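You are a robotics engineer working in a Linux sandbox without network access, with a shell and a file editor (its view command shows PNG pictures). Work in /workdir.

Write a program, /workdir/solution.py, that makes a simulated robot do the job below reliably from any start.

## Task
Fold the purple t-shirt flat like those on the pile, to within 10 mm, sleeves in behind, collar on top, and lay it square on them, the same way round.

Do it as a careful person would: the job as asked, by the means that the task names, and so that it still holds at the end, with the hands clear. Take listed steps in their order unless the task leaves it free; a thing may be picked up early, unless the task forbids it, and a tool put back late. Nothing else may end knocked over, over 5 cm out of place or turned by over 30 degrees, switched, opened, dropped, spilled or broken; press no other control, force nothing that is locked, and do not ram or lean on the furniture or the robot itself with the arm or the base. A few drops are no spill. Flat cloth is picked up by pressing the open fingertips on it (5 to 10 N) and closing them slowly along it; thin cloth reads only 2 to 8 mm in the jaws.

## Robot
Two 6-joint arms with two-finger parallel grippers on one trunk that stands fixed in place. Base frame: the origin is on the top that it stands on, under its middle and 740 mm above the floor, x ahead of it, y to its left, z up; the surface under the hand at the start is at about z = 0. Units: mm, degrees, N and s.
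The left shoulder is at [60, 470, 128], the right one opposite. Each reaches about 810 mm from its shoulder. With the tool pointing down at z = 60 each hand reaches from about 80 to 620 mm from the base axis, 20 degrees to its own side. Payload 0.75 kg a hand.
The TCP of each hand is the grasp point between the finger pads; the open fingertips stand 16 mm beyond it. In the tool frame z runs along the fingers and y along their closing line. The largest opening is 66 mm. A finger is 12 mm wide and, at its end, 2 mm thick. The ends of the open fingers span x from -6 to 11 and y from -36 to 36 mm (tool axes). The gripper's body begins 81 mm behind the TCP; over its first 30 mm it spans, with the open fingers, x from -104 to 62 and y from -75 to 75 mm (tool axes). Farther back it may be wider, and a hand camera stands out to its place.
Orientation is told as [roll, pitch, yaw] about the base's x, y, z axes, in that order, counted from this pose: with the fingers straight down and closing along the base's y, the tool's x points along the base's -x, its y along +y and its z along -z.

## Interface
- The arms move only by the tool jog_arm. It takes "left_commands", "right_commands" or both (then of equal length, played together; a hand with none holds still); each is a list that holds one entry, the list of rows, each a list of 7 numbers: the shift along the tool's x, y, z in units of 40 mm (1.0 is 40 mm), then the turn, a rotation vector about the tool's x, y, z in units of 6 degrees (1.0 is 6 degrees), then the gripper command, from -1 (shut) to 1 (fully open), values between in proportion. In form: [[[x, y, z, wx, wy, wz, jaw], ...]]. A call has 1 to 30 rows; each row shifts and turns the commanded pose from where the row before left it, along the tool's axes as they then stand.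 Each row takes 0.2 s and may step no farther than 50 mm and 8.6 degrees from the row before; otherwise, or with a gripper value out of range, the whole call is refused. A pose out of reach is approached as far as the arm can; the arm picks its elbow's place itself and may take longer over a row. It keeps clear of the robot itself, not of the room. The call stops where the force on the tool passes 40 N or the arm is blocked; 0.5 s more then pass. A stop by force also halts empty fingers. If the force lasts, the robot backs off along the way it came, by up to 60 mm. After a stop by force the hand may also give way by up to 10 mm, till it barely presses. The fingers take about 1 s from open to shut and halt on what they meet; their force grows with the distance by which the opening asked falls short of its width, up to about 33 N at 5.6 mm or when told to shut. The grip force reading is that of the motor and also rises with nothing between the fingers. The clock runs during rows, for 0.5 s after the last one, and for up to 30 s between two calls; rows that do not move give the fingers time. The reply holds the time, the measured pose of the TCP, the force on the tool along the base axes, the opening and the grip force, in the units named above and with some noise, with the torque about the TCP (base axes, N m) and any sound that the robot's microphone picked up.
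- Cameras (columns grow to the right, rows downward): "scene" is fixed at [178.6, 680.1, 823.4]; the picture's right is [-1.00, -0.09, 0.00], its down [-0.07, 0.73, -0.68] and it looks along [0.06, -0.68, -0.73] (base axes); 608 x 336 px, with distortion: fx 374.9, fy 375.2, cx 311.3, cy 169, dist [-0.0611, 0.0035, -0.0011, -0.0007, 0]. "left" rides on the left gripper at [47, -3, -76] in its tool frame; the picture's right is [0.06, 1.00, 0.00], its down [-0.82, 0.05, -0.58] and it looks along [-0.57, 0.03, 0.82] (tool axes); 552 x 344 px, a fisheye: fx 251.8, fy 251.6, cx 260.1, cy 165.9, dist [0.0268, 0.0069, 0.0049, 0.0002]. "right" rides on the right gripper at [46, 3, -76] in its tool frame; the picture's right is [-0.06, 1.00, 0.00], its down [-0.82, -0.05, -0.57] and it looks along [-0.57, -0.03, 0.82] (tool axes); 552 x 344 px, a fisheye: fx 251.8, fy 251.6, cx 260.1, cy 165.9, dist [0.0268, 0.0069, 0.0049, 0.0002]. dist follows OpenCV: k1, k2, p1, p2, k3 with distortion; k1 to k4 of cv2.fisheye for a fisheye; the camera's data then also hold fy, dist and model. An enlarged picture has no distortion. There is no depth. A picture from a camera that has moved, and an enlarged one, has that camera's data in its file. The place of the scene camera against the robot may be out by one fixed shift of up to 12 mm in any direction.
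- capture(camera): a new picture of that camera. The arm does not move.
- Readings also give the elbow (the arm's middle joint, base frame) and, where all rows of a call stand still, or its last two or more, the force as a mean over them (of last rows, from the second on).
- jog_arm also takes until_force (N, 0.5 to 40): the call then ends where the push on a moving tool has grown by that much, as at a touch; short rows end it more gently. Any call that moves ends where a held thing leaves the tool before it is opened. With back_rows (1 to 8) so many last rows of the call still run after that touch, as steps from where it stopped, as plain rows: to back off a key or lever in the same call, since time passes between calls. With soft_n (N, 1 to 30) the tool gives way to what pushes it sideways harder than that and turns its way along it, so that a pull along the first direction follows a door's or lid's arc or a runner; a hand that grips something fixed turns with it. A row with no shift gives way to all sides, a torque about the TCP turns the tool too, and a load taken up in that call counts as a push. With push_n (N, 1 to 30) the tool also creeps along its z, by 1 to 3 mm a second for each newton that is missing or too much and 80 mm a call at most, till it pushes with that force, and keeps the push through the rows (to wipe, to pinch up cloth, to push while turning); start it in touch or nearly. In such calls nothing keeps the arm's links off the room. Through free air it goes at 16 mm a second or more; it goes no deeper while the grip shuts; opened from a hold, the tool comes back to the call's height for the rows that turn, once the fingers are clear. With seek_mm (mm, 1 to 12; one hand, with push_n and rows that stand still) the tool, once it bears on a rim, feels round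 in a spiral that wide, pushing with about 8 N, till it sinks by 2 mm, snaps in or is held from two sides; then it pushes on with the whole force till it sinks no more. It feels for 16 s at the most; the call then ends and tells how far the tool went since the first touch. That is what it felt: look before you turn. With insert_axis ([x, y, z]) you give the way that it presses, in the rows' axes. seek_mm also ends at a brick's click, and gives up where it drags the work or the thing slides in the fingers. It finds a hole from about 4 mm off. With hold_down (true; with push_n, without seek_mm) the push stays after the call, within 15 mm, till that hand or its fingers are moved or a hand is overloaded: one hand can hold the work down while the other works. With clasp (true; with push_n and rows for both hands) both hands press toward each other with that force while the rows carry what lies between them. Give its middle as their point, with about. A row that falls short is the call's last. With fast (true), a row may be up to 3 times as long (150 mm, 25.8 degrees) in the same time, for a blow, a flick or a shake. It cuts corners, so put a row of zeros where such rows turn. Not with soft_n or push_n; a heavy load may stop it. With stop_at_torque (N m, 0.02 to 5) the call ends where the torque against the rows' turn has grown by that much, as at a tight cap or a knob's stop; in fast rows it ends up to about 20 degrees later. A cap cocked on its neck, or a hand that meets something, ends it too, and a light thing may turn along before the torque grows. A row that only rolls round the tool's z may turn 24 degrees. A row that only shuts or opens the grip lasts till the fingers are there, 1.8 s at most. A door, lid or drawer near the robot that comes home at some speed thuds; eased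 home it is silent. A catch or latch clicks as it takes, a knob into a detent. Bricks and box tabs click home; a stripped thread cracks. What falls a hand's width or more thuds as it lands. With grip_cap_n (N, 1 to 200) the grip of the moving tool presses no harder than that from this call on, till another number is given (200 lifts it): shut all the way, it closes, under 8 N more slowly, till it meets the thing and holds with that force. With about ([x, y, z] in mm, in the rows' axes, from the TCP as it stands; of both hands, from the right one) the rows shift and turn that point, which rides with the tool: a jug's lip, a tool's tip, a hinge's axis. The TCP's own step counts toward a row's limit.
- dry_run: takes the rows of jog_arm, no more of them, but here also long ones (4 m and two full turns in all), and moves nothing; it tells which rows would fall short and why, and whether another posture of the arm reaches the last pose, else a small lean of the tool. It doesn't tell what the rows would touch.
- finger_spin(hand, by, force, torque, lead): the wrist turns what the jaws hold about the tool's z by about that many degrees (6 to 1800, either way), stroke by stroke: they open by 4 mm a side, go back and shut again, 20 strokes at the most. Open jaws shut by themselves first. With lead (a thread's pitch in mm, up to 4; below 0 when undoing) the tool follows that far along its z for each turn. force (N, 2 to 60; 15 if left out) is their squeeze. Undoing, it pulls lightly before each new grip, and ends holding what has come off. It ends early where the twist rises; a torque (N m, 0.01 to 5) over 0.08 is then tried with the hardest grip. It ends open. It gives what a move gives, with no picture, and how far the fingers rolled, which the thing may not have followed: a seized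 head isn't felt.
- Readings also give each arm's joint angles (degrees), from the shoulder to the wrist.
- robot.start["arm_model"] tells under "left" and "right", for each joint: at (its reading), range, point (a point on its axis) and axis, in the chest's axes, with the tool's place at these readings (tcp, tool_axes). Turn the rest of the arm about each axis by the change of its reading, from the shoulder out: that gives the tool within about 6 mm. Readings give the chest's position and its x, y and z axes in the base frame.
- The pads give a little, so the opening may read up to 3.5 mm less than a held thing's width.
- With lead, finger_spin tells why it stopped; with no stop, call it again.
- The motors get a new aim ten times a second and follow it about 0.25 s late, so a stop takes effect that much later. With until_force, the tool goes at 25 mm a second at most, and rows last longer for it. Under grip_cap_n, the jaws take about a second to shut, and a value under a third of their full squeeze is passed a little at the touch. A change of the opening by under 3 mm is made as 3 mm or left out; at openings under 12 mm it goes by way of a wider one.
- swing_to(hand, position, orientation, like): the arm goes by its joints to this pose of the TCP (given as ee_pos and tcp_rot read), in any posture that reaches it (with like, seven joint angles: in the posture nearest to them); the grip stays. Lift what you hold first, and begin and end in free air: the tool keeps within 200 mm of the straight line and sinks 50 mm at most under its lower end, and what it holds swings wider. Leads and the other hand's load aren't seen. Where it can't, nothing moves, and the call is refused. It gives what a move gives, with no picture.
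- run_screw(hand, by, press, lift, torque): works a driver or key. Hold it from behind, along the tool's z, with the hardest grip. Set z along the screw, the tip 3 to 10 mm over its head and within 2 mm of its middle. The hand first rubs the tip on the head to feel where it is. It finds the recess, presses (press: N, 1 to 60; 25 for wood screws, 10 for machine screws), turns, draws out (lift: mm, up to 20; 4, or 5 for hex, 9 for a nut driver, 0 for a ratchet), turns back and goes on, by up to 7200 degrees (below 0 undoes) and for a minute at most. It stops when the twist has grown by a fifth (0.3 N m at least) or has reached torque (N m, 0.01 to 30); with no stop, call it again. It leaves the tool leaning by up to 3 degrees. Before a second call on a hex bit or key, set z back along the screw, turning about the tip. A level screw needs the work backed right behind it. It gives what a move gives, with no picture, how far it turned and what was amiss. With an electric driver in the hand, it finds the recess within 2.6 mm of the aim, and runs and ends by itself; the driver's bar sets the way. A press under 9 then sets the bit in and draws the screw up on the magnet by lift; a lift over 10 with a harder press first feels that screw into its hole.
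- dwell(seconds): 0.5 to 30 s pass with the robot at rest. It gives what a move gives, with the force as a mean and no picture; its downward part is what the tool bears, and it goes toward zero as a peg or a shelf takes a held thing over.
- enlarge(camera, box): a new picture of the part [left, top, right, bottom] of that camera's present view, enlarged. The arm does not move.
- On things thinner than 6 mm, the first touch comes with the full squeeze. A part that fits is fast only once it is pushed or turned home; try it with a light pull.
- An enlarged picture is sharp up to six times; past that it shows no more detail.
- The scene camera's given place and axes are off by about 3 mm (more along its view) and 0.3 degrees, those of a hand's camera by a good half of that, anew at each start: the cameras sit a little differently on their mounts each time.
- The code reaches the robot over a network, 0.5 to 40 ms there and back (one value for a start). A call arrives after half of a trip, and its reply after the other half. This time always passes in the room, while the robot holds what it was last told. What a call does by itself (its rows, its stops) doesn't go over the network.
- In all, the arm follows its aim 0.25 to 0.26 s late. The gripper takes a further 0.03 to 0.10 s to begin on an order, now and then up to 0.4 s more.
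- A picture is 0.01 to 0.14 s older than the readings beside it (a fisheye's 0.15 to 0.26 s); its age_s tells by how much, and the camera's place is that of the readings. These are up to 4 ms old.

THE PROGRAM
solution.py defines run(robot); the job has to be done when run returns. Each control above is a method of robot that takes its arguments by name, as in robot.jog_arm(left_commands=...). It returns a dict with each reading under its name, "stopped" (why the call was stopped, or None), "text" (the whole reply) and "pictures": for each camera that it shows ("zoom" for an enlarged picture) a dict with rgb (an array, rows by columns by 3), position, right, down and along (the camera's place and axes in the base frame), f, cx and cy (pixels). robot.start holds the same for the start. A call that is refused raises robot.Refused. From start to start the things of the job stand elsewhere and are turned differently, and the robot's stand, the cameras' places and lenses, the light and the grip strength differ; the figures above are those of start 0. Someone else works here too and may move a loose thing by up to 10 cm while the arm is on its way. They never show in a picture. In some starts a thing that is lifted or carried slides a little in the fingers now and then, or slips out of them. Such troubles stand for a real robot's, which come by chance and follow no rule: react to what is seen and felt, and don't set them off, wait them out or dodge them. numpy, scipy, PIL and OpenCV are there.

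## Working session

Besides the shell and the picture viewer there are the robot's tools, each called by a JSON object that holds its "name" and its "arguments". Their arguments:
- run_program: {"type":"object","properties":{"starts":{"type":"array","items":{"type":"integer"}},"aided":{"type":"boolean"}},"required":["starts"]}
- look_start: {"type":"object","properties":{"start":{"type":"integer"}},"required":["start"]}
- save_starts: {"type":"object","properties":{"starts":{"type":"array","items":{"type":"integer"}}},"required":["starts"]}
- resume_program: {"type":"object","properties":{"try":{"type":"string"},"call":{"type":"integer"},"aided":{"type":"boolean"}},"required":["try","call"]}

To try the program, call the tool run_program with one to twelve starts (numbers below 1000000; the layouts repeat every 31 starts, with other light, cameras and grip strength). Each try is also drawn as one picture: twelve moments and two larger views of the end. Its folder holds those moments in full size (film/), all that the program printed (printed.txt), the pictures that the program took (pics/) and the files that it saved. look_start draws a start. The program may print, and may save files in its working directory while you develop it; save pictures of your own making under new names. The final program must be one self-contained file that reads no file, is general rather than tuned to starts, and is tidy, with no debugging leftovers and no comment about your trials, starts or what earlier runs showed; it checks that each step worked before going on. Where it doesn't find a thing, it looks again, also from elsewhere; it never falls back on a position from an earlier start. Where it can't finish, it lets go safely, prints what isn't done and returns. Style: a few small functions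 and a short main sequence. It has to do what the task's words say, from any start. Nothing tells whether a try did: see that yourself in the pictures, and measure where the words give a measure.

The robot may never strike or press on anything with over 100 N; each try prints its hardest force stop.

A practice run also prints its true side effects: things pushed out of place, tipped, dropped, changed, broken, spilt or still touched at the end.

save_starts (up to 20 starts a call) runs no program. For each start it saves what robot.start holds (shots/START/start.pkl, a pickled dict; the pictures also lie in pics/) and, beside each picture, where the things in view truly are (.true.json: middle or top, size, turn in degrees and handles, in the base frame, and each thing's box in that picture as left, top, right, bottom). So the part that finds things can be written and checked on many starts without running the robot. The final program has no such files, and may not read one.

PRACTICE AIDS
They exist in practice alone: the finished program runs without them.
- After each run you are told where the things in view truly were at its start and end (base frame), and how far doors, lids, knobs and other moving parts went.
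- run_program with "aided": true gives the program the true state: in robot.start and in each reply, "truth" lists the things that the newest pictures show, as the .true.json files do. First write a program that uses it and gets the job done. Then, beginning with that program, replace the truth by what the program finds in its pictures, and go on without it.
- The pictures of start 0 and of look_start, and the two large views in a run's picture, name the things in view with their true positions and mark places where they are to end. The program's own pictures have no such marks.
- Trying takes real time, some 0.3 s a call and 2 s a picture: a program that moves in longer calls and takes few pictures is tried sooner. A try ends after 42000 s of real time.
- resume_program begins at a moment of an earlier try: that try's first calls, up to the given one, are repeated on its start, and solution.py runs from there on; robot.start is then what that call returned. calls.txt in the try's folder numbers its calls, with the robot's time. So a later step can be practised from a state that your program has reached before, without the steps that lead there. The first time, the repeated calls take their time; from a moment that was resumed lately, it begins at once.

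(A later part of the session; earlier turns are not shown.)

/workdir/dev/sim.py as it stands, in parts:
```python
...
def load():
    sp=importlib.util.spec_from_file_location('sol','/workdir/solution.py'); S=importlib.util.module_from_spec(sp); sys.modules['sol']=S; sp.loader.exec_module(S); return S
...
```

```bash
cd /workdir/src; cat job12.py
```

```text
# ---------------------------------------------------------------- the job

ROPE_LAID = np.array([[255, 0], [150, 280], [-150, 280], [-255, 0]])
ROPE_X = 345
PRINT = np.array([[0, -18], [-38, -75.5], [38, -73.5]])
LAYING = ((139, 230, 0), (132, 203, 5), (83, 173, 10), (18, 126, 18), (-36, 73, 25), (-66, 36, 30), (-81, 19, 35))
PATIENCE = 39000


def print_frame(marks):
    """The frame of a folded shirt whose print has these marks."""
    own, seen = ((points - points.mean(0)) @ [1, 1j] for points in (PRINT, marks[:, :2]))
    angle = 90 + np.angle(np.vdot(own, seen), deg=True)
    return Frame(Frame(marks[:, :2].mean(0), angle).world(-PRINT.mean(0)), angle)


def abreast(way):
    """Both hands' paths from waypoints.

    These hold x, y and z of the hands' middle, the bearing to the left one, their distance,
    and how far their fingers tilt toward each other and ahead.
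    """
    middle, (z, course, width, inward, ahead) = spaced(way)[:, :2], spaced(way).T[2:, :, None]
    left, front = toward(course[:, 0]), toward(course[:, 0] - 90)
    return {h: np.hstack([middle + SIDE[h] * width / 2 * left, z, course - way[0][3], ahead * front - SIDE[h] * inward * left])
            for h in HANDS}


def waypoint(frame, v, z, width, *tilts):
    """Hands abreast across a garment's frame, whichever way it points."""
    return np.array([*frame.world([0, v]), z, 90 + wrap(frame.angle, 180), width, *tilts])


def lifted(grips, height):
    """The waypoint of hands that hold these two points at that height."""
    span = grips["left"] - grips["right"]
    return np.array([*(grips["left"] - span / 2), height, bearing(span), norm(span)])


def fold_end(points, side):
    """Where its fold ends on that side, from the points (u, v) of a folded shirt."""
    u, v = points.T
    edge = side * (side * u)[v < v.min() + 45].max()
    return np.array([edge, v[abs(u - edge + side * 25) < 8].min(initial=v.max())])


class Job:
    def __init__(self, robot):
        self.arms = Arms(robot)
        self.eyes, self.hands = Eyes(self.arms), Hands(self.arms)
        self.began = time.time()

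    def time_left(self):
        return self.began + PATIENCE - time.time()

    # ------------------------------------------------------------ looking

    def find_pile(self):
        pictures = []
        for hand in HANDS:
            half = grid(np.linspace(0, 520, 7), SIDE[hand] * np.linspace(0, 460, 6))
            pictures += self.eyes.cover(hand, at_height(half, 0), (450, 620))
        note = self.eyes.chart(pictures, (-300, -600), (700, 600), 50).note()
        if note is None:
            raise Trouble("the pile is not in view")
        marks = self.eyes.calibrate(np.append(note, 50))
        self.arms.pile, self.arms.pile_top = print_frame(marks), marks[:, 2].mean() + 3
        print("pile", self.arms.pile, marks[:, 2], SPY.thing("folded"))  # DBG

    def edge_pictures(self, frame, height, leans):
        """Pictures of each edge of a folded shirt, from above that edge and, with a lean, from across the shirt."""
        hand, views = "right" if frame.origin[1] < 0 else "left", []
        for out, along in (([0, 115], [95, 0]), ([95, 0], [0, 115]), ([0, -115], [95, 0]), ([-95, 0], [0, 115])):
            for lean in leans:
                points = frame.world(grid([0.2 - lean, 0.2, 1, 1.3], [-1.1, -0.5, 0, 0.5, 1.1]) @ [out, along])
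                place = frame.world(np.multiply(out, 1 - 3 * lean))
                views.append(self.eyes.view_from(hand, at_height(points, height), np.append(place, height + 300)))
        pictures = self.eyes.take(hand, views)
        _pickle.dump([(p.hand, p.joints, p.rgb) for p in pictures], open(f"p{SPY.charts + 1:02d}.pkl", "wb"))  # DBG
        return pictures

    def find_pile_again(self):
        """Takes the pile's present place from its print, looking more widely if that is not where it was."""
        arms = self.arms
        for _ in range(3):
            pictures = self.edge_pictures(arms.pile, arms.pile_top + 10, [1])
            marks = self.eyes.find_print(pictures, np.append(arms.pile.world(PRINT[0]), arms.pile_top - 3))
            if marks is not None:
                arms.pile = print_frame(marks)
                print("pile", self.arms.pile, marks[:, 2], SPY.thing("folded"))  # DBG
                return
            around = at_height(arms.pile.world(grid(*[np.linspace(-170, 170, 5)] * 2)), arms.pile_top)
            pictures = self.eyes.cover("right", around, (380, 550))
            note = self.eyes.chart(pictures, arms.pile.origin - 200, arms.pile.origin + 200, arms.pile_top).note()
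            if note is not None:
                arms.pile = Frame(Frame(note, arms.pile.angle).world(-PRINT[0]), arms.pile.angle)
        raise Trouble("the print on the pile is not in view")

    def site(self, outline, x, y, angle):
        """The frame at x, y or farther left in which that outline lies clear of the pile."""
        frames = [Frame(np.array([x, left], float), angle) for left in range(y, 300, 5)]
        return min(frames, key=lambda frame: self.arms.over_pile(frame.world(trace(outline, 10)[0]), 20).sum())

    def choose_bench(self):
        self.bench, self.rope_site = self.site(PATTERN, 505, 95, 160), self.site(ROPE_LAID, 445, 145, 180)
        corners = self.arms.pile.world(FOLDED / 2 * grid((-1, 1), (-1, 1)))
        self.rope_start = max(-20, (corners[:, 1] + 45 - np.maximum(0, 260 - corners[:, 0])).max())
        print("bench", self.bench, self.rope_site, self.rope_start)  # DBG

    def look(self, points, name="", height=3, before=None):
        """The shirt, looked for round `points` and from there on as far as it goes."""
        pictures = []
        for _ in range(3):
            pictures += self.eyes.cover("left", at_height(points, 0), (430, 600), most=3)
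            chart = self.eyes.chart(pictures, (-100, -350), (720, 800), height)
            shirt = Shirt(chart, before)
            points = shirt.edge + 16 * toward(shirt.normals)
            points = points[(chart.at(chart.seen, points) == 0) & ~self.arms.over_pile(points, 60)]
            if len(points) < 3:
                break
        show(chart, name, lines=[shirt.place(OUTLINE)])  # DBG
        print("shirt", len(pictures), shirt.place([0, 0]), "angle %.0f shear %.0f" % (shirt.course([0, 0], [0, 425]), shear(shirt)), "area", shirt.area, "neck %.2f sh %.2f %.2f hem %.2f sides %.2f %.2f all %.2f" % (shirt.fit(NECK), shirt.fit(SHOULDERS, -1), shirt.fit(SHOULDERS, 1), shirt.fit(HEM), shirt.fit(SIDES, -1), shirt.fit(SIDES, 1), shirt.fits.mean()), "sleeves %.2f %.2f" % (shirt.fit(SLEEVES, -1), shirt.fit(SLEEVES, 1)), shirt.face_up())  # DBG
        save(self)  # DBG
        return shirt

    def look_bench(self, name="", before=None):
        return self.look(self.bench.world(grid(np.linspace(-230, 230, 7), np.linspace(-20, 450, 6))), name, before=before)

    def look_round(self, name):
        return self.look(grid(np.linspace(130, 570, 6), self.rope_start + np.linspace(-40, 600, 7)), name)

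    # ------------------------------------------------------------ unfolding

    def tip(self, shirt, score, inset=22):
        """A pinch just inside the point of the edge with the best score, and the bearing from it inward."""
        end = shirt.edge[np.argmax(score)]
        inward = bearing(shirt.points[norm(shirt.points - end) < 45].mean(0) - end)
        return end + inset * toward(inward), inward

    def drag_out(self, hand, grip, line, length, travel, height, level=0):
        """One hand hangs the shirt from one point and lowers it sideways, so that it trails on the table."""
        start = [ROPE_X, self.rope_start]
        self.rope_end = np.add(start, [0, travel])
        lift = [*self.arms.pile.origin, 400] if level else [*grip, 170]
        way = [[*grip, level], lift, [*start, length + 80], [*start, length + 20], [*self.rope_end, max(height, length + 20 - travel)],
               [*self.rope_end, height]]
        self.hands.carry({hand: Move(grip, line, spaced(way), 44 if level else 60, False, 2, level=level)})

    def loosen(self, shirt):
        """Draws the heap out, so that a corner trails behind."""
        self.drag_out("left", *self.tip(shirt, shirt.edge @ toward(70 + 50 * self.steps.count("loosen")), 35), 400, 510, 25)
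        return self.let_trail()

    def let_trail(self):
        self.hands.release(90)
        shirt = self.look_round("loosen")
        shirt.drawn_from = self.rope_end
        return shirt

    def stretch(self, start, hang, widest):
        """Both hands go from the waypoint `start` to `hang`, and apart till the cloth is taut; gives their distance."""
        width = min(start[4], widest)
        self.hands.follow(abreast([start, start + [0, 0, 120, 0, 0], [*hang[:4], width]]))
        while width < widest:
            way = [[*hang[:4], w] for w in (width, min(width + 30, widest))]
            self.hands.follow(abreast(way), step=12)
            width, reached = way[1][4], norm(self.arms.tip("left") - self.arms.tip("right"))
            print("stretch", width, reached)  # DBG
            if reached < width - 9:
                return reached + 5
        return width

    def lay(self, start, hang, widest, frame, way, stroke):
        """Both hands hang up what they hold, stretch it and lay it down along the frame's (v, z) waypoints."""
        width = self.stretch(start, hang, widest)
        snap("hang", "scene")  # DBG
        direction = frame.angle + 180 * (way[-1][0] < way[0][0])
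        self.hands.follow(abreast([[*hang[:4], width]] + [waypoint(frame, v, z, width) for v, z in way]), 42)
        snap("laid", "scene")  # DBG
        self.hands.release(direction, stroke)

    def first_corner(self, shirt):
        """Scores for the points of the edge: the best is the one to hang the shirt by."""
        edge = shirt.edge
        if shirt.drawn_from is not None:
            return norm(edge - shirt.drawn_from)
        if self.shows_shoulders(shirt):
            return -norm(edge - shirt.place([-247 if shirt.face_up() else 247, 322]))
        if self.steps[-2:-1] == ["lay_by_corners"] and not shirt.face_up():
            apex = edge[edge[:, 0].argmin()]
            return -edge @ [1, 0.6] - 1000 * (norm(edge - apex) > 110)
        bluntness = cKDTree(shirt.points).query_ball_point(edge, 50, return_length=True)
        return (-0.6 if shirt.face_up() else 0.3) * edge[:, 1] - bluntness

    def lay_by_corners(self, shirt):
        """Hangs the shirt by a corner, takes the corner that trails as well and lays out what hangs between them."""
        grip, inward = self.tip(shirt, self.first_corner(shirt))
        self.drag_out("left", grip, inward + 90, 505, 425, 125)
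        around = grid(ROPE_X + np.linspace(-110, 110, 4), self.rope_start + np.linspace(0, 260, 4))
        pictures = self.eyes.cover("right", at_height(around, 0), (330, 520), most=3)
        rope = Shirt(self.eyes.chart(pictures, (100, -200), (600, 480), 5))
        show(rope.chart, "rope")  # DBG
        grip, inward = self.tip(rope, norm(rope.edge - self.rope_end), 18)
        if norm(grip - SHOULDER["right"][:2]) > 700:
            return self.let_trail()
        start, hang = lifted({"left": self.rope_end, "right": grip}, 50), waypoint(self.rope_site, 245, 340, 480)
        self.hands.pinch({"right": Move(grip, inward + 90, abreast([start, hang])["right"], opening=60, anchored=False, slack=2)})
        self.lay(start, hang, 520, self.rope_site, ((300, 300), (45, 55), (20, 12)), 0)
        return self.look_round("corners")

    def pair(self, shirt, points):
        """These two points, at u < 0 and u > 0, for the two hands; None if the shirt would end face up that way."""
        collar_near = points[1][1] > points[0][1]
        if (shirt.face_up() or shirt.fits.mean() > 0.8) and shirt.face_up() == collar_near:
            return None
        return dict(zip(HANDS, points[::-1] if collar_near else points))

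    def shows_shoulders(self, shirt):
        return shirt.fit(NECK) > 0.45 and shirt.fit(SHOULDERS) > 0.55 and shirt.area > 60000 or shirt.fits.mean() > 0.65

    def shoulder_grips(self, shirt, u):
        distance, near = shirt.tree.query(shirt.place([[-u, 443 - 0.4 * u], [u, 443 - 0.4 * u]]))
        if self.shows_shoulders(shirt) and distance.max() < 45:
            return self.pair(shirt, shirt.edge[near] - 30 * toward(shirt.course([0, 300], [0, 425])))

    def hem_grips(self, shirt):
        if shirt.fit(HEM) > 0.6 and min(shirt.fit(SIDES, s) for s in (-1, 1)) > 0.5 and shirt.area > 70000:
            hem = OUTLINE[HEM & shirt.fits, 0]
            return self.pair(shirt, shirt.place([[hem.min() + 10, 28], [hem.max() - 10, 28]]))

    def take(self, grips, line, hang, slack):
        start = lifted(grips, 0)
        paths = abreast([start, hang])
        self.hands.pinch({h: Move(grips[h], line, paths[h], slack=slack) for h in HANDS})
        return start

    def grip_width(self):
        return (165, 135, 105)[self.laid % 3]

    def lay_by_shoulders(self, shirt):
        u = self.grip_width()
        end, self.laid = 408 - 0.4 * u, self.laid + 1
        hang = waypoint(Frame(self.bench.world([0, -42]), self.bench.angle + 5), 0, end + 90, 2 * u)
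        start = self.take(self.shoulder_grips(shirt, u), shirt.course([0, 300], [0, 425]), hang, 0.7)
        way = ((-30, end + 17), (45, end - 25), (130, end - 80), (200, end - 147), (end - 55, 95), (end - 13, 40), (end, 12))
        self.lay(start, hang, 2 * u + 40, self.bench, way, 15)
        return self.smooth(self.look_bench("shoulders"))

    def smooth(self, shirt):
        """Strokes the shoulders outward."""
        if shirt.face_up() or shirt.area < 120000 or not self.shows_shoulders(shirt):
            return shirt
        for side in (-1, 1):
            edge = shirt.edge[shirt.tree.query(shirt.place([side * 105, 401]))[1]]
            out = toward(shirt.course([0, 0], [0, 425]) - 20 * side)
            self.hands.slide("left", edge - 15 * out, edge + 7 * out)
        return self.look_bench("smooth")

    def lay_by_hem(self, shirt):
        hang = waypoint(self.bench, 320, 495, 290)
        start = self.take(self.hem_grips(shirt), shirt.course([0, 100], [0, 0]), hang, 0.5)
        self.lay(start, hang, start[4] + 14, self.bench, ((470, 455), (53, 55), (28, 12)), 25)
        return self.look_bench("hem")

    def is_flat(self, shirt):
        ease = max(0, self.laid - 1)
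        body = min(shirt.fit(HEM), shirt.fit(NECK | SHOULDERS), shirt.fit(SIDES, -1), shirt.fit(SIDES, 1))
        sleeves = min(shirt.fit(SLEEVES, side) for side in (-1, 1))
        askew = abs(wrap(shirt.course([0, 0], [0, 425]) - self.bench.angle))
        return (body > 0.7 and sleeves >= 0.75 - 0.38 * ease and shirt.area > 137000 - 2000 * ease and not shirt.face_up()
                and askew < 14 and abs(shear(shirt)) < 5 + ease and norm(shirt.place([0, 0]) - self.bench.origin) < 55)

    def next_step(self, shirt):
        if shirt.drawn_from is None:
            if self.shoulder_grips(shirt, self.grip_width()) and self.steps[-3:] != ["lay_by_shoulders"] * 3:
                return self.lay_by_shoulders
            if self.hem_grips(shirt) and not {"lay_by_hem", "lay_by_shoulders"} & set(self.steps[-2:]):
                return self.lay_by_hem
            stuck = self.steps[-4:] == ["lay_by_corners"] * 4 and not self.shows_shoulders(shirt)
            if stuck or shirt.area < (42000 if self.steps else 70000):
                return self.loosen
        return self.lay_by_corners

    def unfold(self, shirt):
        self.steps, self.laid = [], 0
        while not (self.steps and self.is_flat(shirt)):
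            if len(self.steps) >= 24 or self.time_left() < 0:
                raise Trouble("the shirt did not come flat")
            step = self.next_step(shirt)
            self.steps.append(step.__name__)
            clock(V['minutes'])  # DBG
            try:
                shirt = step(shirt)
            except (Trouble, self.arms.robot.Refused) as trouble:
                print("TROUBLE", trouble)
                self.recover()
                shirt = self.find_shirt()
        return shirt

    def recover(self):
        """Lays down what is held, clear of the pile, lets go and raises both hands."""
        arms = self.arms
        arms.queue, arms.holding = [], set()
        carrying = [h for h in HANDS if arms.opening[h] == 0 and arms.holds(h) and arms.tip(h)[2] > 70][:1]
        for hand in sorted(HANDS, key=carrying.count):
            try:
                if hand in carrying:
                    tip, y = arms.tip(hand), self.rope_start + 60
                    height = max(tip[2], 480 * (tip[1] < y))
                    self.hands.follow({hand: spaced([tip, [*tip[:2], height], [ROPE_X, y, height], [ROPE_X, y + 250 * (hand == "left"), 50]])})
                arms.plan({hand: [self.hands.shifted(hand, arms.aim(hand), [0, 0, 12])]}, {hand: OPEN}, rows=3)
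                arms.plan({hand: [self.hands.shifted(hand, arms.aim(hand), [0, 30 * SIDE[hand], max(5, 200 - arms.tip(hand)[2])])]})
                arms.plan({hand: arms.others_away({})[hand]})
                arms.play()
            except (Trouble, arms.robot.Refused) as trouble:
                print("TROUBLE 2", trouble)

    # ------------------------------------------------------------ folding

    def arc(self, grip, target, line, top, end, **how):
        """The move that turns the cloth at `grip` over to `target`, rising by `top` of a half circle."""
        part, way, span = np.linspace(0, 1, 7)[1:], toward(bearing(target - grip)), norm(target - grip)
        xy = grip + way * span * (0.5 * part + 0.25 - 0.25 * np.cos(np.pi * part))[:, None]
        z = top * span / 2 * np.sin(np.pi * part) + end * part
        return Move(grip, line, np.column_stack([xy, z, 0 * part, -28 * np.outer(part, way)]), **how)

    def flip(self, moves, stroke):
        self.hands.carry(moves)
        self.hands.release(bearing(moves["left"].path[-1, :2] - moves["left"].grip), stroke)

    def seen_again(self, shirt, name):
        shirt = self.look_bench(name, shirt)
        print("profile", [shirt.reach(side, (20, 80, 150, 215, 280, 340, 385)).astype(int).tolist() for side in (-1, 1)])  # DBG
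        return shirt

    def fold_sleeve(self, shirt, side):
        mirror = V["mirror"]
        if side > 0:
            mirror += np.clip(mirror - 9 - shirt.reach(-1, range(230, 390, 10)).mean(), -7, 5)
        us = shirt.reach(side, [295])[0] - np.arange(26, 75)
        u = us[np.argmin(self.arms.over_pile(shirt.place(grid(side * (us + 20), [295])), 32))]
        grip, target = shirt.place([side * u, 295]), shirt.place([side * (2 * mirror - u), V["sv"]])
        self.flip({"left": self.arc(grip, target, shirt.course([0, 295], [side * 100, 295]), 0.8, 19, opening=40)}, 5)
        return self.seen_again(shirt, "sleeve")

    def fold_corner(self, shirt, side):
        across, along = shirt.course([0, 20], [side * 100, 20]), shirt.course([0, 0], [0, 100])
        grip = self.tip(shirt, shirt.edge @ (toward(across) - 0.8 * toward(along)), 30)[0]
        target = shirt.place([side * (2 * V["corner"] - 136), 20])
        self.flip({"left": self.arc(grip, target, across, 1, 21 + 4 * side, opening=46)}, 6)
        return self.seen_again(shirt, "corner")

    def fold_half(self, shirt):
        left, right = shirt.covered(np.arange(-130, 131), [25])[[-1, 0], 0]
        middle = (shirt.reach(1, range(320, 390, 10)) - shirt.reach(-1, range(320, 390, 10))).mean() / 2
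        neck = shirt.covered([0], np.arange(300, 470))[-1, 1]
        half, moves = max(34, (left - right) / 2 - 20), {}
        for hand in HANDS:
            u = (left + right) / 2 + SIDE[hand] * half
            hem = shirt.covered([u], np.arange(-30, 100))[0, 1]
            grip, target = shirt.place([[u, hem + 30], [middle + SIDE[hand] * 1.08 * half, neck - hem - 30 + V["hem"]]])
            moves[hand] = self.arc(grip, target, shirt.course([0, 100], [0, 0]), 0.85, 29, opening=44, slack=0.5, level=2)
        print("half", left, right, middle, neck, hem)  # DBG
        self.flip(moves, 8)
        return shirt

    def find_package(self, shirt):
        """The frame along the middle of the folded shirt, from its fold on, its width at the fold and its length."""
        rough = Frame(shirt.place([0, 320]), shirt.course([0, 215], [0, 425]))
        pictures = self.edge_pictures(rough, 12, [0])
        points = self.eyes.section(pictures, rough.origin, 12)
        if not 6000 < len(points) < 12000:
            raise Trouble("the shirt did not stay folded")
        u, v = rough.local(points).T
        slope, offset = np.polyfit(*(c[abs(v - v.min() - 95) < 70] for c in (v, u)), 1)
        frame = Frame(rough.world([offset, 0]), rough.angle - np.degrees(slope))
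        right, left = (fold_end(frame.local(points), side) for side in (-1, 1))
        u, v = frame.local(points).T
        width, fold = left[0] - right[0], (left[1] + right[1]) / 2
        show(self.eyes.chart(pictures, rough.origin - 220, rough.origin + 220, 12), "package", lines=[frame.world([[0, fold], [0, v.max()]])])  # DBG
        print("package", len(points), "turn %.1f width %.0f %.0f length %.0f" % (-np.degrees(slope), width, np.ptp(u), v.max() - fold), "neck", frame.local(np.array(SPY.thing("choir")["neck"][:2])) - [0, fold] if SPY.truth else "")  # DBG
        save(self)  # DBG
        return Frame(frame.world([0, fold]), frame.angle), width, v.max() - fold, self.disagreement(frame, right)

    def disagreement(self, frame, end):
        """How far from `end` the right hand's own camera finds that end of the fold."""
        corner = frame.world(end)
        view = self.eyes.view_from("right", at_height(corner + grid(*[(-55, 0, 55)] * 2), 12), np.append(corner, 290))
        chart = self.eyes.chart(self.eyes.take("right", [view]), corner - 80, corner + 80, 12)
        show(chart, "endr", lines=[frame.world(end + [[0, 60], [0, 0], [60, 0]])])  # DBG
        points = chart.xy[largest(ndimage.binary_opening(chart.cloth))]
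        shift = frame.world(fold_end(frame.local(points), -1)) - corner if len(points) > 500 else np.full(2, np.inf)
        print("disagreement", shift, "ends", end)  # DBG
        if norm(shift) > 35:
            raise Missed("the hands do not agree where the fold is")
        return shift

    def transfer(self, shirt):
        """Both hands take the folded shirt by its fold and lay it on the pile, which turns it face up."""
        frame, width, length, shift = self.find_package(shirt)
        pile, top, width = self.arms.pile, self.arms.pile_top, width - V["margin"]
        starts = grid([-width / 2], range(60, 140))
        far = starts[norm(at_height(pile.world(starts), top + 215) - SHOULDER["left"]) < 803, 1].max(initial=60)
        up = [waypoint(frame, v, z, width, 25, lean) for v, z, lean in ((V["deep"], 0, -35), (70, 148, -15), (105, top + 230, 0))]
        down = [waypoint(pile, min(v + (217 - length) / 2, far), top + z, width + 6, 25, lean) for v, z, lean in LAYING]
        paths = abreast(up + down)
        grips = {"left": frame.world([width / 2, V["deep"]]), "right": frame.world([-width / 2, V["deep"] + V["more"]]) + shift}
        self.hands.pinch({h: Move(grips[h], frame.angle + 180, paths[h], opening=V["open"], slack=0.5,
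                                  level=V["level"], slant=V["slant"]) for h in HANDS})
        self.hands.follow(abreast(up + down[:1]), V["step"])
        snap("hang", *HANDS); peek([*pile.origin, 160])  # DBG
        self.hands.follow(abreast(down), V["down"])
        self.hands.release(pile.angle + 180, 12)

    def retry(self, step, shirt, *what):
        for _ in range(3):
            try:
                return step(shirt, *what)
            except Missed as trouble:
                print("TROUBLE", trouble)
                self.recover()
                shirt = self.look_bench("missed", shirt)
        raise Trouble("the cloth could not be pinched")

    def fold(self, shirt):
        for side in (-1, 1):
            for step in (self.fold_sleeve, self.fold_corner):
                shirt = self.retry(step, shirt, side)
            if shirt.reach(side, range(40, 390, 10)).max() > 125:
                raise Trouble("a side did not stay folded")
        shirt = self.retry(self.fold_half, shirt)
        self.find_pile_again()
        save(self)  # DBG
        self.retry(self.transfer, shirt)

    # ------------------------------------------------------------ checking

    def inspect(self):
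        """The errors of the shirt on the pile by name, each as a share of what is allowed."""
        pile, top = self.arms.pile, self.arms.pile_top
        pictures = self.edge_pictures(pile, top + 10, [0, 1])
        foot, body = (pile.local(self.eyes.section(pictures, pile.origin, top + z)) for z in (2, 13))
        marks = self.eyes.find_print(pictures, np.append(pile.origin, top + 22))
        show(self.eyes.chart(pictures, pile.origin - 220, pile.origin + 220, top + 14), "end", lines=[pile.world(FOLDED / 2 * [[1, 1], [1, -1], [-1, -1], [-1, 1]])])  # DBG
        save(self)  # DBG
        if marks is None or len(body) < 3000 or marks[:, 2].mean() < top + 6:
            print("JUDGE no print", len(body))  # DBG
            return {"front": np.inf}
        chest, ways = print_frame(marks), np.array([[-1, 1, 0], [0, 0, -1]])
        foot_edges, body_edges = (foot @ ways).max(0), (body @ ways).max(0)
        left, right, near = np.where(foot_edges > FOLDED @ abs(ways) / 2 + 2, foot_edges, body_edges + 2)
        collar, far = pile.local(chest.world([0, 101]))
        fill = ConvexHull(body).volume / np.prod(np.ptp(body, axis=0))
        print("JUDGE foot", foot_edges, "body", body_edges, "far %.0f collar %.0f turn %.1f fill %.3f" % (far, collar, wrap(chest.angle - pile.angle), fill), "z", marks[:, 2] - top)  # DBG
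        return {"width": abs(left + right - 2 - FOLDED[0]) / 7, "length": abs(near + far - 2 - FOLDED[1]) / 8,
                "place": max(abs(left - right), abs(near - far)) / 18, "squareness": (1 - fill) / 0.11,
                "height": (marks[:, 2].mean() - top) / 35, "collar": abs(collar + (left - right) / 2) / 20,
                "turn": abs(wrap(chest.angle - pile.angle)) / 8}

    def take_back(self, u, v, level):
        """The right hand takes the shirt off the pile by that place and draws it out on the table."""
        pile = self.arms.pile
        self.drag_out("right", pile.world([u, v]), pile.angle, 480, 230 - self.rope_start, 60, self.arms.pile_top + level)
        self.hands.release(90)

    def find_shirt(self):
        """The shirt on the table; it is fetched from the pile if the table shows too little of it."""
        for place in (None, (50, 55, 18), (50, 50, 8), (0, 0, 2), (-50, 40, 2), (50, -60, 2), (-50, -60, 2), (0, 70, 2)):
            try:
                if place:
                    self.take_back(*place)
                shirt = self.look_round("heap")
                if shirt.area > 18000:
                    return shirt
            except (Trouble, self.arms.robot.Refused) as trouble:
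                print("TROUBLE", trouble)
                self.recover()
        raise Lost("the shirt was not found")

    def attempt(self):
        """Folds the shirt and lays it on the pile; gives the errors of the result, or None if it did not get there."""
        self.choose_bench()
        try:
            self.fold(self.unfold(self.find_shirt()))
            return self.inspect()
        except (Trouble, self.arms.robot.Refused) as trouble:
            print("TROUBLE This attempt ends:", trouble)
            self.recover()


def shear(shirt):
    return wrap(shirt.course([0, 0], [0, 425]) - shirt.course([-100, 220], [100, 220]) - 90)


V = dict(minutes=600, mirror=89, sv=278, corner=68, hem=-20, margin=46, deep=28, step=48, open=56, level=2, slant=35, down=48, more=6, light=dict(right=(2, -2)))
```

```bash
cd /workdir/src; cat dbg.py; echo ------; cat b2.py; echo -----; cat x8.py; ls ../dev
```

```text
# ================================================================ development only
import sys as _sys, os as _os, time as _time, pickle as _pickle, traceback as _tb
np.set_printoptions(precision=1, suppress=True, linewidth=200)
class Spy:
    def __init__(s, robot):
        s.robot, s.start, s.Refused = robot, robot.start, robot.Refused
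        s.n, s.t, s.truth, s.charts, s.arms = 0, robot.start['time'], robot.start.get('truth'), 0, None
    def thing(s, name):
        c = [t for t in s.truth or [] if name in t['name']]
        return max(c, key=lambda t: t['centre'][2]) if c else None
    def __getattr__(s, name):
        def call(**k):
            t = _time.time(); r = getattr(s.robot, name)(**k); s.n += 1
            if r.get('truth'):
                new = {x['name'] for x in r['truth']}
                s.truth = r['truth'] + [x for x in s.truth or [] if x['name'] not in new]
            if name == 'jog_arm':
                who = '<'.join(f.name for f in _tb.extract_stack()[-3:-7:-1] if f.name not in ('run', 'job'))
                msg = f"#{s.n} {who} t={r['time']:.1f} dt={r['time']-s.t:.1f} real={_time.time()-t:.0f}"
                for h in HANDS:
                    if h + '_commands' in k:
                        msg += f" | {h[0]} p={np.round(r[h+'_ee_pos']).astype(int).tolist()} F={np.round(r[h+'_wrist_force']).astype(int).tolist()} gap={r[h+'_finger_gap']}"
                extra = [l for l in r['text'].split('\n') if not l.startswith(('left_', 'right_', 'time', 'chest', 'stops so far', 'left joints', 'right joints'))]
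                print(msg, *extra, flush=True); s.t = r['time']
            return r
        return call
SPY = None
def show(chart, name, marks=(), lines=()):
    SPY.charts += 1
    name = f'{SPY.charts:02d}_{name}'
    sh = SPY.thing('choir')
    _pickle.dump(dict(corner=chart.corner, rgb=chart.rgb, seen=chart.seen, truth=sh, pile=SPY.thing('folded'), call=SPY.n,
                      marks=[np.array(m) for m in marks], lines=[np.array(l) for l in lines]), open(f'c{name}.pkl', 'wb'))
    print(f'== chart {name} after call {SPY.n}', {k: np.round(v, 2).tolist() for k, v in (sh or {}).items() if k in ('own_corners', 'neck', 'lies_open', 'top_z', 'centre')}, flush=True)
def start_no(): return int(_os.getcwd().split('start')[-1].split('_')[0])
def run(robot):
    global SPY
    out = _sys.stdout; _sys.stdout = open('log.txt', 'w', buffering=1); SPY = Spy(robot); print(_time.ctime())
    try: job(SPY)
    except Exception: _tb.print_exc(file=_sys.stdout)
    print('END', _time.ctime()); _sys.stdout = out
def save(j):
    d = {k: v for k, v in j.__dict__.items() if k not in ('arms', 'eyes', 'hands')}
    a = {k: v for k, v in j.arms.__dict__.items() if k not in ('robot', 'reply')}
    conv = lambda x: {k: (('F', v.origin, v.angle) if isinstance(v, Frame) else v) for k, v in x.items()}
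    _pickle.dump((conv(d), conv(a), j.eyes.mount), open(f's{SPY.n}.state', 'wb'))
def restore(j, path):
    d, a, j.eyes.mount = _pickle.load(open(path, 'rb'))
    conv = lambda x: {k: (Frame(*v[1:]) if isinstance(v, tuple) and v[0] == 'F' else v) for k, v in x.items()}
    j.__dict__.update(conv(d)); j.arms.__dict__.update(conv(a))
def snap(tag, *cams):
    for c in cams:
        SPY.capture(camera=c); print(f'   snap {tag} {c} {SPY.n}')
def side_views(j, middle, level, tag):
    hand = 'right' if middle[1] < 0 else 'left'; rng = np.random.default_rng(1); place, turn = j.eyes.mount[hand]; n = 6000
    target = np.append(middle, level); az = rng.uniform(0, 360, n)
    cam = target + at_height(toward(az) * rng.uniform(230, 300, n)[:, None], rng.uniform(60, 130, n)); sight = target - cam
    axes = rot("ZYZ", bearing(sight), np.degrees(np.arccos(sight[:, 2] / norm(sight))), rng.uniform(-180, 180, n)) @ rot("X", np.full(n, -24.0)) @ turn.T
    tips = cam - axes @ place; q, cost = j.arms.strain(hand, tips, axes, room=30)
    ok = (cost == 0) & (tips[:, 2] > level + 45) & (q[:, 2] > 38) & (q[:, 2] < 150) & ((axes @ turn)[:, 2, 1] < -0.7)
    if not ok.any(): return
    q, az = q[ok], az[ok]; first = np.argmin(abs(q[:, 3]) + abs(q[:, 5])); second = np.argmax(np.minimum(abs(wrap(az - az[first])), 80) - 0.1 * abs(q[:, 3]))
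    for k in (first, second):
        up = j.hands.shifted(hand, q[k], [0, 0, 130])
        try:
            j.arms.plan(j.arms.others_away({hand: [up]}), {hand: OPEN}); j.arms.plan({hand: [q[k]]}); j.arms.plan(rows=2); j.arms.play()
            snap(tag, hand); j.arms.plan({hand: [up]})
        except Exception as e: print('side view', e)
    j.arms.play()
T0 = _time.time()
def clock(minutes):
    if _time.time() - T0 > 60 * minutes: raise TimeoutError('time cap')
def peek(point):
    c = SPY.start['pictures']['scene']; d = np.asarray(point) - c['position']; z = d @ c['along']
    u, v = c['cx'] + c['f'] * (d @ c['right']) / z, c['cy'] + c['f'] * (d @ c['down']) / z
    box = [int(np.clip(x, 0, m)) for x, m in zip((u - 85, v - 60, u + 85, v + 60), (607, 335, 607, 335))]
    try: SPY.enlarge(camera='scene', box=box); print(f'   snap peek zoom {SPY.n}')
    except Exception as e: print('peek', e)

def resumed(robot, run, chart, call=None):
    """a Job and the Shirt as they were at that chart of that try"""
    import glob
    n = start_no(); c = _pickle.load(open(glob.glob(f'/workdir/runs/{run}_start{n}/c{chart}_*.pkl')[0], 'rb'))
    now = robot.start; robot.start = robot.robot.start if False else dict(now, pictures=_pickle.load(open(f"/workdir/shots/{n}/start.pkl", "rb"))["pictures"])
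    j = Job(robot); restore(j, f"/workdir/runs/{run}_start{n}/s{call or c['call']}.state")
    line = c['lines'][0]; k = np.linalg.lstsq(np.c_[np.ones(len(line)), OUTLINE], line, rcond=None)[0]
    class B: frame = Frame(k[0], float(bearing(k[2])))
    B.warp = np.linalg.lstsq(shape_terms(OUTLINE), line - B.frame.world(OUTLINE), rcond=None)[0]
    shirt = Shirt(Chart(c['corner'], c['rgb'], c['seen']), B); shirt.frame, shirt.warp = B.frame, B.warp
    return j, shirt
------


def job(robot):
    rng = np.random.default_rng(start_no() + 1000)
    V["minutes"] = 285
    j = Job(robot)
    j.find_pile()
    while True:
        for k, c in dict(mirror=(87, 91), corner=(64, 70), sv=(278, 288), margin=(42, 54), down=(48, 32), hem=(-16, -24)).items():
            V[k] = int(rng.choice(c))
        print("ATTEMPT", _time.ctime(), V)
        errors = j.attempt()
        print("ERRORS", errors and {k: round(float(v), 2) for k, v in errors.items()}, _time.ctime())
        clock(V["minutes"] - 35)
-----


def job(robot):
    V.update(deep=32, more=2, light=dict(right=(2, -2), left=(1, -3)))
    print(V)
    j, shirt = resumed(robot, "031", *{21: ("15", 254), 27: ("10", 189), 3: ("14", 246), 24: ("17", 278), 26: ("10", 192)}[start_no()])
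    j.retry(j.transfer, shirt)
    print("ERRORS", {k: round(float(v), 2) for k, v in j.inspect().items()})
__pycache__
att.py
cal2.py
cal3.py
calib0.py
calib1.py
charts.py
dry.py
e1.py
e2.py
folds.py
fr.py
fr2.py
gaps.py
hull.py
last.py
lib.py
m1.py
maps.py
mock.py
off2.py
offl.py
pk.py
pm.py
pm2.py
pr.py
pr2.py
roll.py
ropes.py
sheet.py
shl.py
sim.py
sites.py
sl.py
snaps.py
st1.py
steps.py
t1.py
t10.py
t11.py
t12.py
t13.py
t14.py
t15.py
t16.py
t2.py
t3.py
t4.py
t5.py
t6.py
t7.py
t8.py
t9.py
tri.py
truth.pkl
```

```bash
cd /workdir; python3 - <<'E'
import json,glob,pickle,numpy as np
for n in range(31):
    f=sorted(glob.glob(f'shots/{n}/pics/*scene*.true.json'))
    if not f: print(n,'none'); continue
    t=json.load(open(f[0]))
    t=t if isinstance(t,list) else t.get('things',t)
    s=pickle.load(open(f'shots/{n}/start.pkl','rb'))
    p=[x for x in t if 'folded' in x['name']]; c=[x for x in t if 'choir' in x['name']]
    print(n, 'pile',np.round(p[-1]['centre']) if p else None, 'shirt',np.round(c[0]['centre']) if c else None, 'L',s['left_ee_pos'], 'cam',np.round(s['pictures']['scene']['position']))
E
cat dev/sim.py; sed -n 1,60p dev/t8.py
```

```text
0 pile [ 187. -183.   10.] shirt [145. 159.  30.] L [391.1, 434.1, 233.1] cam [179. 680. 823.]
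1 pile [ 263. -289.   10.] shirt [141. 184.  30.] L [303.3, 330.8, 340.1] cam [-338.  842.  844.]
2 pile [ 289. -127.   10.] shirt [169. 123.  30.] L [295.9, 431.7, 351.0] cam [-197.  363.  963.]
3 pile [ 238. -262.   10.] shirt [233. 113.  30.] L [348.2, 448.4, 281.3] cam [420. 610. 880.]
4 pile [ 308. -117.   10.] shirt [106. 150.  30.] L [241.9, 342.3, 363.9] cam [-699.  377.  932.]
5 pile [136. 192.  31.] shirt [136. -62.  30.] L [396.3, 471.6, 279.8] cam [919. 137. 719.]
6 pile [ 228. -267.   10.] shirt [191. 147.  30.] L [307.2, 325.5, 342.1] cam [-304.  137.  912.]
7 pile [ 140. -208.   10.] shirt [161. 160.  30.] L [283.6, 437.9, 265.7] cam [-318.  240.  945.]
8 pile [ 175. -231.   10.] shirt [203. 141.  30.] L [278.9, 396.3, 356.8] cam [-420.  113.  879.]
9 pile [ 192. -192.   10.] shirt [184. 132.  30.] L [288.6, 303.7, 324.9] cam [ 70. 558. 796.]
10 pile [ 231. -275.   10.] shirt [200. 218.  30.] L [280.6, 362.2, 275.4] cam [-550.   41.  702.]
11 pile None shirt [ 75. 132.  30.] L [315.2, 469.4, 280.3] cam [-583. -220.  750.]
12 pile [ 264. -264.   10.] shirt [107. 166.  30.] L [310.7, 330.0, 265.2] cam [-371.  228.  813.]
13 pile [ 266. -229.   10.] shirt [205.  57.  30.] L [295.1, 380.0, 280.6] cam [  68. -674.  874.]
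14 pile [ 134. -227.   10.] shirt [158. 104.  30.] L [323.6, 363.1, 320.7] cam [-581.  114. 1215.]
15 pile [ 189. -257.   10.] shirt [181. 104.  30.] L [336.3, 421.0, 260.9] cam [-66. 655. 779.]
16 pile [ 196. -187.   10.] shirt [195. 156.  30.] L [247.4, 374.1, 337.1] cam [-364.  143.  898.]
17 pile None shirt [106. 176.  30.] L [251.9, 370.7, 335.0] cam [-203.  413.  862.]
18 pile [ 128. -235.   10.] shirt [136. 150.  30.] L [263.6, 325.8, 347.5] cam [-515.  229.  694.]
19 pile [ 278. -164.   10.] shirt [139. 151.  30.] L [284.9, 349.4, 355.2] cam [-333.  349.  803.]
20 pile [ 193. -159.   10.] shirt [210. 163.  30.] L [288.8, 385.4, 311.2] cam [-391.  426.  723.]
21 pile [  75. -206.   52.] shirt [146.  87.  30.] L [308.2, 326.2, 356.7] cam [-521.   98.  769.]
22 pile None shirt [ 130. -124.   30.] L [395.8, 469.0, 257.0] cam [248. 688. 871.]
23 pile [ 239. -133.   10.] shirt [129. 115.  30.] L [312.0, 485.6, 285.9] cam [-383.  612.  674.]
24 pile [ 115. -264.   10.] shirt [117. 142.  30.] L [330.9, 368.3, 254.3] cam [-374.  442.  706.]
25 pile [ 238. -267.   10.] shirt [106. 153.  30.] L [285.5, 386.4, 278.5] cam [-310.  169.  926.]
26 pile [ 227. -197.   10.] shirt [203. 141.  30.] L [351.0, 464.5, 263.0] cam [-365.  938.  915.]
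27 pile [ 212. -223.   10.] shirt [181.  65.  30.] L [325.6, 354.7, 267.7] cam [  -1. -610.  916.]
28 pile [ 128. -220.   10.] shirt [106. 138.  30.] L [344.6, 422.8, 305.1] cam [-405.  493.  690.]
29 pile [ 87. 267.  10.] shirt [136. -20.  30.] L [287.8, 12.3, 230.6] cam [-169.  420.  645.]
30 pile [ 136. -209.   10.] shirt [198. 214.  30.] L [259.2, 329.4, 333.4] cam [-529.   -6.  700.]
"""kinematic stand-in with a flat painted table: python sim.py START"""
import sys,os,pickle,json,importlib.util,numpy as np,cv2
sys.path.insert(0,'/workdir/dev'); import lib
from lib import A,Ro,R0,SH
S_clip=lambda s,a,b:s.S.Frame(A([505.,110]),161).world(np.c_[s.S.PATTERN[:,0].clip(-92,92),s.S.PATTERN[:,1].clip(a,b)])
class Sim:
    class Refused(Exception): pass
    def __init__(s,n,S):
        s.S=S; s.start=pickle.load(open(f'/workdir/shots/{n}/start.pkl','rb')); s.start['truth']=json.load(open(f'/workdir/shots/{n}/pics/000_scene.true.json'))['things']
        s.r=dict(s.start); s.P={h:list(lib.pose(s.r,h)) for h in SH}; s.rng=np.random.default_rng(n)
        s.d={h:np.r_[0,0,0,s.rng.uniform(-4,4,3)] for h in SH}; s.log=[]
        s.mount={h:(s.P[h][1].T@(c['position']-s.P[h][0]),s.P[h][1].T@np.c_[c['right'],c['down'],c['along']]) for h,c in s.start['pictures'].items() if h in SH}
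        t=max([t for t in s.start['truth'] if 'folded' in t['name']] or [dict(centre=[110,-190,52],yaw=-90)],key=lambda t:t['centre'][2]); s.pile=S.Frame(A(t['centre'][:2]),t['yaw']+90)
        s.shapes=[A([t for t in s.start['truth'] if 'choir' in t['name']][0]['corners'])[:,:2]]
        F=S.Frame; P=S.PATTERN; box=lambda a,b,c,d:A([[a,c],[b,c],[b,d],[a,d]],float); f=F(A([505.,110]),161); g=F(A([190.,230]),-21)
        rope=[A([[345,520],[290,200],[340,90],[400,250]],float)]; tri=[F(A([627.,236]),207).world(np.c_[P[:,0],P[:,1].clip(200,500)])]
        clip=lambda a,b,c=0:[f.world(np.c_[P[:,0].clip(a,b),P[:,1].clip(c,500)])]
        s.script=[rope,tri,clip(-300,300)]; s.clip=clip; s.tail=True
        s.tri=F(A([520.,60]),140)
        if os.environ.get('FLAT'): s.shapes=clip(-300,300); s.script=[]; s.d={h:np.zeros(6) for h in SH}
    def jog_arm(s,**k):
        r=dict(s.r); r['text']=''; s.log.append(k)
        for h in SH:
            for row in k.get(h+'_commands',[[]])[0]:
                assert np.linalg.norm(row[:3])*40<=50 and np.linalg.norm(row[3:6])*6<=8.6 and abs(row[6])<=1,row
                p,R=s.P[h]; s.P[h]=[p+R@row[:3]*40,R@Ro.from_rotvec(A(row[3:6])*6,degrees=True).as_matrix()]
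                if not lib.ok(h,*s.P[h],0): s.bad=getattr(s,'bad',0)+1; (s.bad<4) and print('   sim: unreachable',h,s.P[h][0].round(),lib.ik(h,*s.P[h]))
                r[h+'_finger_gap']=max(3,33*(row[6]+1))
            r[h+'_ee_pos']=s.P[h][0].round(1).tolist(); r[h+'_tcp_rot']=Ro.from_matrix(s.P[h][1]@R0).as_euler('xyz',degrees=True).round(1).tolist()
        if any(s.r[h+'_finger_gap']<4<r[h+'_finger_gap'] for h in SH) and s.script: s.shapes=s.script.pop(0)
        elif not s.script and any(s.r[h+'_finger_gap']<4<r[h+'_finger_gap'] for h in SH):
            import traceback; fr=sys._getframe(); L={}
            while fr: L[fr.f_code.co_name]=fr.f_locals; fr=fr.f_back
            if 'fold_corner' in L: s.shapes=s.clip(-92,300) if L['fold_corner']['side']<0 else s.clip(-92,92)
            if 'fold_side' in L: s.shapes=s.clip(-92,300)
            if 'fold_half' in L: s.shapes=s.clip(-92,92,205)
            if 'fold_down' in L: s.shapes=[A(s.clip(-92,92)[0]*0+S_clip(s,0,222))]
            if 'transfer' in L or 'carry_over' in L: s.shapes=[]
            if 'take_back' in L: raise TimeoutError('done')
        r['time']+=0.5+0.2*max(len(k.get(h+'_commands',[[]])[0]) for h in SH); s.r=r; return r
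    def enlarge(s,**k): return {}
    def capture(s,camera):
        if camera=='scene': return {}
        h=camera; p,R=s.P[h]; t,R=s.S.forward(h,s.S.inverse(h,p+16*R[:,2],R)+s.d[h]); p=t-16*R[:,2]
        c=dict(s.start['pictures'][h]); c['position']=p+R@s.mount[h][0]; c['right'],c['down'],c['along']=(R@s.mount[h][1]).T
        im=np.full((344*2,552*2,3),(200,190,170),np.uint8)
        def poly(P,z,col):
            P=np.concatenate([np.linspace(a,b,12) for a,b in zip(P,np.roll(P,-1,0))]); u=lib.project(c,np.c_[P,np.full(len(P),z)])
            cv2.fillPoly(im,[((u*2+.5)*16).astype(np.int32)],col,cv2.LINE_AA,4)
        box=lambda a,b,v=0:s.pile.world(A([[-a,v-b],[a,v-b],[a,v+b],[-a,v+b]]))
        for P in s.shapes: poly(P,3,(90,60,130))
        poly(box(94,114),62,(90,60,130)); poly(box(20,22,-19),62,(220,170,60)); poly(box(67,5,-74),62,(210,200,210))
        c['rgb']=cv2.resize(im,(552,344),interpolation=cv2.INTER_AREA); return {'pictures':{h:c}}
def load():
    sp=importlib.util.spec_from_file_location('sol','/workdir/solution.py'); S=importlib.util.module_from_spec(sp); sys.modules['sol']=S; sp.loader.exec_module(S); return S
if __name__=='__main__':
    n=int(sys.argv[1]); os.system(f'rm -rf /tmp/m_start{n}'); os.makedirs(f'/tmp/m_start{n}'); os.chdir(f'/tmp/m_start{n}')
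    S=load(); m=Sim(n,S); S.run(m); print(m.d)
from att import *
import sim; S=sim.load()
for a in attempts('031'):
    L=a['text'].split('\n')
    for i,l in enumerate(L):
        if re.match(r'#\d+ pinch<transfer',l):
            lag=re.findall(r'array\(\[(.*?)\]',L[i-1]); g=re.findall(r'gap=([\d.]+)',l); F=re.findall(r'F=\[(.*?)\]',l); P=re.findall(r'p=\[(.*?)\]',l)
            t=[x for x in L[:i] if x.startswith('touch')][-1]; grips=re.findall(r"\(array\(\[(.*?)\]\), (\d+)",t)
            if len(g)<2 or len(lag)<2: print(a['start'],a['k'],l[:150]); continue
            print(f"{a['start']:2d}#{a['k']:<2d} {l.split()[0]:6s} gap {g[0]:>4} {g[1]:>4} | L z{P[0].split(',')[2]} F {F[0]:12s} | R {grips[1][0]} {grips[1][1]} z{P[1].split(',')[2]} F {F[1]:12s} lag {lag[1].replace(' ','')} cost {t.split()[1]}")
```

```bash
cd /workdir/dev; python3 att.py 031 2>&1 | cut -c1-220 | head -70
```

```text
 0#1  m87 s288 c70 h-16 g54 d32 | t-2.4 w182/182 l207 n-11 |8/8 7/7 7/8           | W187 dW  5 du  4 near113 far120 col  8 t -0.7 f0.91 max 0.8
 0#2  m87 s288 c64 h-16 g54 d48 | t 3.1 w168/168 l211 n  3 |8/8 7/7 7/7           | W174 dW  6 du  3 near114 far121 col -3 t  2.6 f0.90 max 1.9
 1#1  m91 s288 c70 h-16 g42 d32 | t-1.4 w181/183 l206 n -4 |8/7 6/5 6/5           | W193 dW 10 du  8 near113 far116 col 15 t -4.1 f0.91 max 0.9
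 1#2  m91 s278 c70 h-16 g42 d48 | t 3.5 w186/186 l214 n  2 |9/7 6/6 6/6           | W190 dW  4 du  3 near116 far100 col 19 t -9.5 f0.93 max 1.7
 1#3  m87 s278 c70 h-16 g42 d32 | t 4.4 w175/181 l204 n 11 |8/8 6/7 6/7           | W180 dW -1 du  1 near110 far112 col  7 t -2.0 f0.92 max 1.0
 2#1  m91 s288 c64 h-24 g42 d32 | t 4.4 w165/167 l206 n  3 |10/8 8/7 8/7          | W167 dW  0 du -1 near108 far126 col 13 t -0.8 f0.94 max 2.8
 2#2  m91 s288 c64 h-24 g42 d48 | t-4.3 w191/192 l193 n 11 |8/8 5/7 5/7           | W201 dW  9 du -3 near105 far114 col-18 t -1.7 f0.86 max 1.8
 2#3  m87 s288 c64 h-24 g42 d32 | t-0.5 w181/184 l204 n -3 |7/8 7/5 7/5           | W196 dW 12 du  2 near108 far123 col  6 t -3.3 f0.92 max 1.0
 2#6  m91 s278 c64 h-24 g42 d48 | t 0.8 w177/189 l207 n -7 |8/6 7/5 7/5           | W192 dW  3 du  2 near104 far123 col 10 t  1.0 f0.91 max 0.9
 3#1  m87 s288 c64 h-16 g42 d48 | t 7.0 w172/187 l210 n  3 |9/0 9/0 10/3 8/2 8/2  | W214 dW 27 du  5 near101 far137 col -6 t  7.8 f0.88 max 4.5
 3#2  m91 s288 c70 h-24 g54 d48 | t 2.6 w184/188 l219 n  0 |8/4 6/4 6/3           | W212 dW 24 du 11 near107 far135 col -9 t  1.6 f0.88 max 3.9
 3#4  m87 s288 c70 h-16 g42 d48 | t 2.1 w192/192 l200 n -4 |7/8 6/7 6/6           | W200 dW  8 du -2 near104 far115 col 11 t -3.7 f0.94 max 1.3
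11#2  m91 s278 c64 h-16 g42 d48 | t 4.6 w179/179 l208 n  2 |8/1 6/1 6/1           | W196 dW 17 du  1 near112 far123 col-21 t  5.4 f0.83 max 1.5
11#3  m91 s278 c64 h-24 g54 d48 | t 4.1 w157/175 l209 n  1 |8/4 6/4 6/3           | W196 dW 21 du -6 near113 far124 col-54 t 18.2 f0.82 max 2.4
12#1  m91 s278 c64 h-16 g54 d48 | t 3.9 w164/178 l206 n -0 |9/9 7/8 7/8           | W171 dW -7 du  3 near111 far114 col 20 t -2.6 f0.94 max 2.3
12#2  m87 s288 c70 h-24 g42 d32 | t-2.9 w180/182 l203 n -3 |8/8 7/7 7/7           | W198 dW 16 du  6 near116 far115 col 25 t -6.4 f0.89 max 2.5
12#3  m87 s288 c70 h-24 g42 d32 | t 2.3 w174/182 l199 n -5 |9/7 7/6 7/6           | W189 dW  7 du  4 near103 far119 col  3 t -2.1 f0.92 max 0.9
12#4  m87 s278 c70 h-16 g54 d48 | t 1.1 w184/184 l207 n  0 |8/9 7/5 7/4           | W189 dW  5 du  5 near111 far126 col  4 t -2.7 f0.90 max 1.1
12#5  m87 s278 c64 h-24 g54 d48 | t 1.8 w176/177 l207 n -3 |9/9 7/8 7/8           | W184 dW  7 du  2 near111 far117 col 16 t -7.6 f0.90 max 1.0
14#1  m91 s278 c64 h-24 g54 d32 | t 0.6 w181/194 l221 n-11 |7/4 6/4 6/4           | W203 dW  9 du -6 near109 far130 col 16 t  1.8 f0.88 max 2.9
14#2  m87 s278 c70 h-16 g54 d32 | t 4.2 w203/203 l209 n  2 |4/7 3/6 3/6           | W218 dW 15 du -5 near111 far128 col 16 t -2.9 f0.87 max 5.1
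14#3  m87 s278 c70 h-24 g54 d32 | t 1.1 w184/188 l211 n-14 |8/5 7/4 7/4           | W205 dW 17 du  1 near110 far121 col 37 t -5.7 f0.90 max 2.9
20#1  m91 s288 c70 h-16 g42 d48 | t 2.0 w185/185 l206 n -5 |9/8 8/6 8/6           | W206 dW 21 du  7 near103 far125 col  4 t  2.8 f0.90 max 2.7
20#24 m87 s278 c70 h-16 g42 d48 | t 3.8 w171/175 l205 n  3 |7/8 6/7 5/7           | W183 dW  8 du  8 near114 far105 col-19 t  4.6 f0.89 max 1.4
21#1  m87 s278 c64 h-24 g42 d32 | t 5.0 w182/183 l222 n -2 |6/0 6/0 2/0           
21#2  m87 s288 c64 h-24 g42 d32 | t 1.0 w177/178 l208 n  2 |8/8 5/4 4/4           | W198 dW 20 du -4 near109 far124 col -6 t -0.4 f0.90 max 1.5
21#3  m91 s278 c70 h-16 g54 d48 | t-0.7 w193/193 l215 n -4 |4/5 3/4 3/4           
21#4  m91 s278 c70 h-16 g54 d48 | t 0.4 w169/186 l212 n -2 |8/0 9/0 9/0           
24#1  m91 s288 c64 h-16 g42 d48 | t 5.4 w173/179 l207 n  7 |9/4 7/4 7/4           | W198 dW 19 du  1 near114 far120 col-10 t  5.2 f0.88 max 1.6
24#2  m91 s278 c70 h-16 g54 d32 | t 2.2 w195/198 l204 n-19 |6/5 4/4 4/4           | W208 dW 10 du  6 near108 far130 col 18 t-12.2 f0.87 max 3.3
24#3  m91 s278 c70 h-24 g54 d48 | t 0.6 w187/187 l216 n -4 |8/3 7/3 7/2           | W232 dW 45 du  9 near113 far126 col -0 t  5.2 f0.86 max 6.7
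26#1  m91 s288 c64 h-16 g54 d32 | t 1.8 w162/182 l211 n -3 |8/4 6/4 7/4           | W220 dW 38 du  1 near110 far121 col-25 t 11.2 f0.81 max 5.0
26#2  m91 s288 c64 h-16 g54 d32 | t 4.0 w170/178 l202 n -4 |9/6 8/4 8/4           | W205 dW 27 du  1 near107 far122 col-15 t  5.8 f0.89 max 3.4
26#3  m87 s288 c64 h-24 g42 d32 | t-0.3 w171/182 l216 n -6 |8/4 7/3 7/3           | W205 dW 23 du  9 near111 far132 col-22 t  6.9 f0.82 max 3.8
26#4  m91 s288 c64 h-16 g54 d32 | t 1.7 w189/191 l205 n-27 |8/0 7/4 5/4 5/4       | W208 dW 16 du -4 near104 far128 col  9 t -2.6 f0.90 max 3.8
27#1  m91 s278 c64 h-24 g54 d48 | t11.3 w168/181 l215 n -2 |8/0 7/0 7/0           
27#2  m87 s288 c64 h-24 g54 d48 | t 3.8 w179/188 l222 n  2 |8/2 6/1 6/1           | W218 dW 30 du  5 near115 far129 col-27 t  9.0 f0.82 max 4.7
27#4  m87 s288 c70 h-24 g54 d32 | t 4.4 w174/174 l212 n  7 |8/3 7/2 7/2           | W195 dW 21 du -1 near108 far126 col-43 t 13.2 f0.86 max 2.2
```

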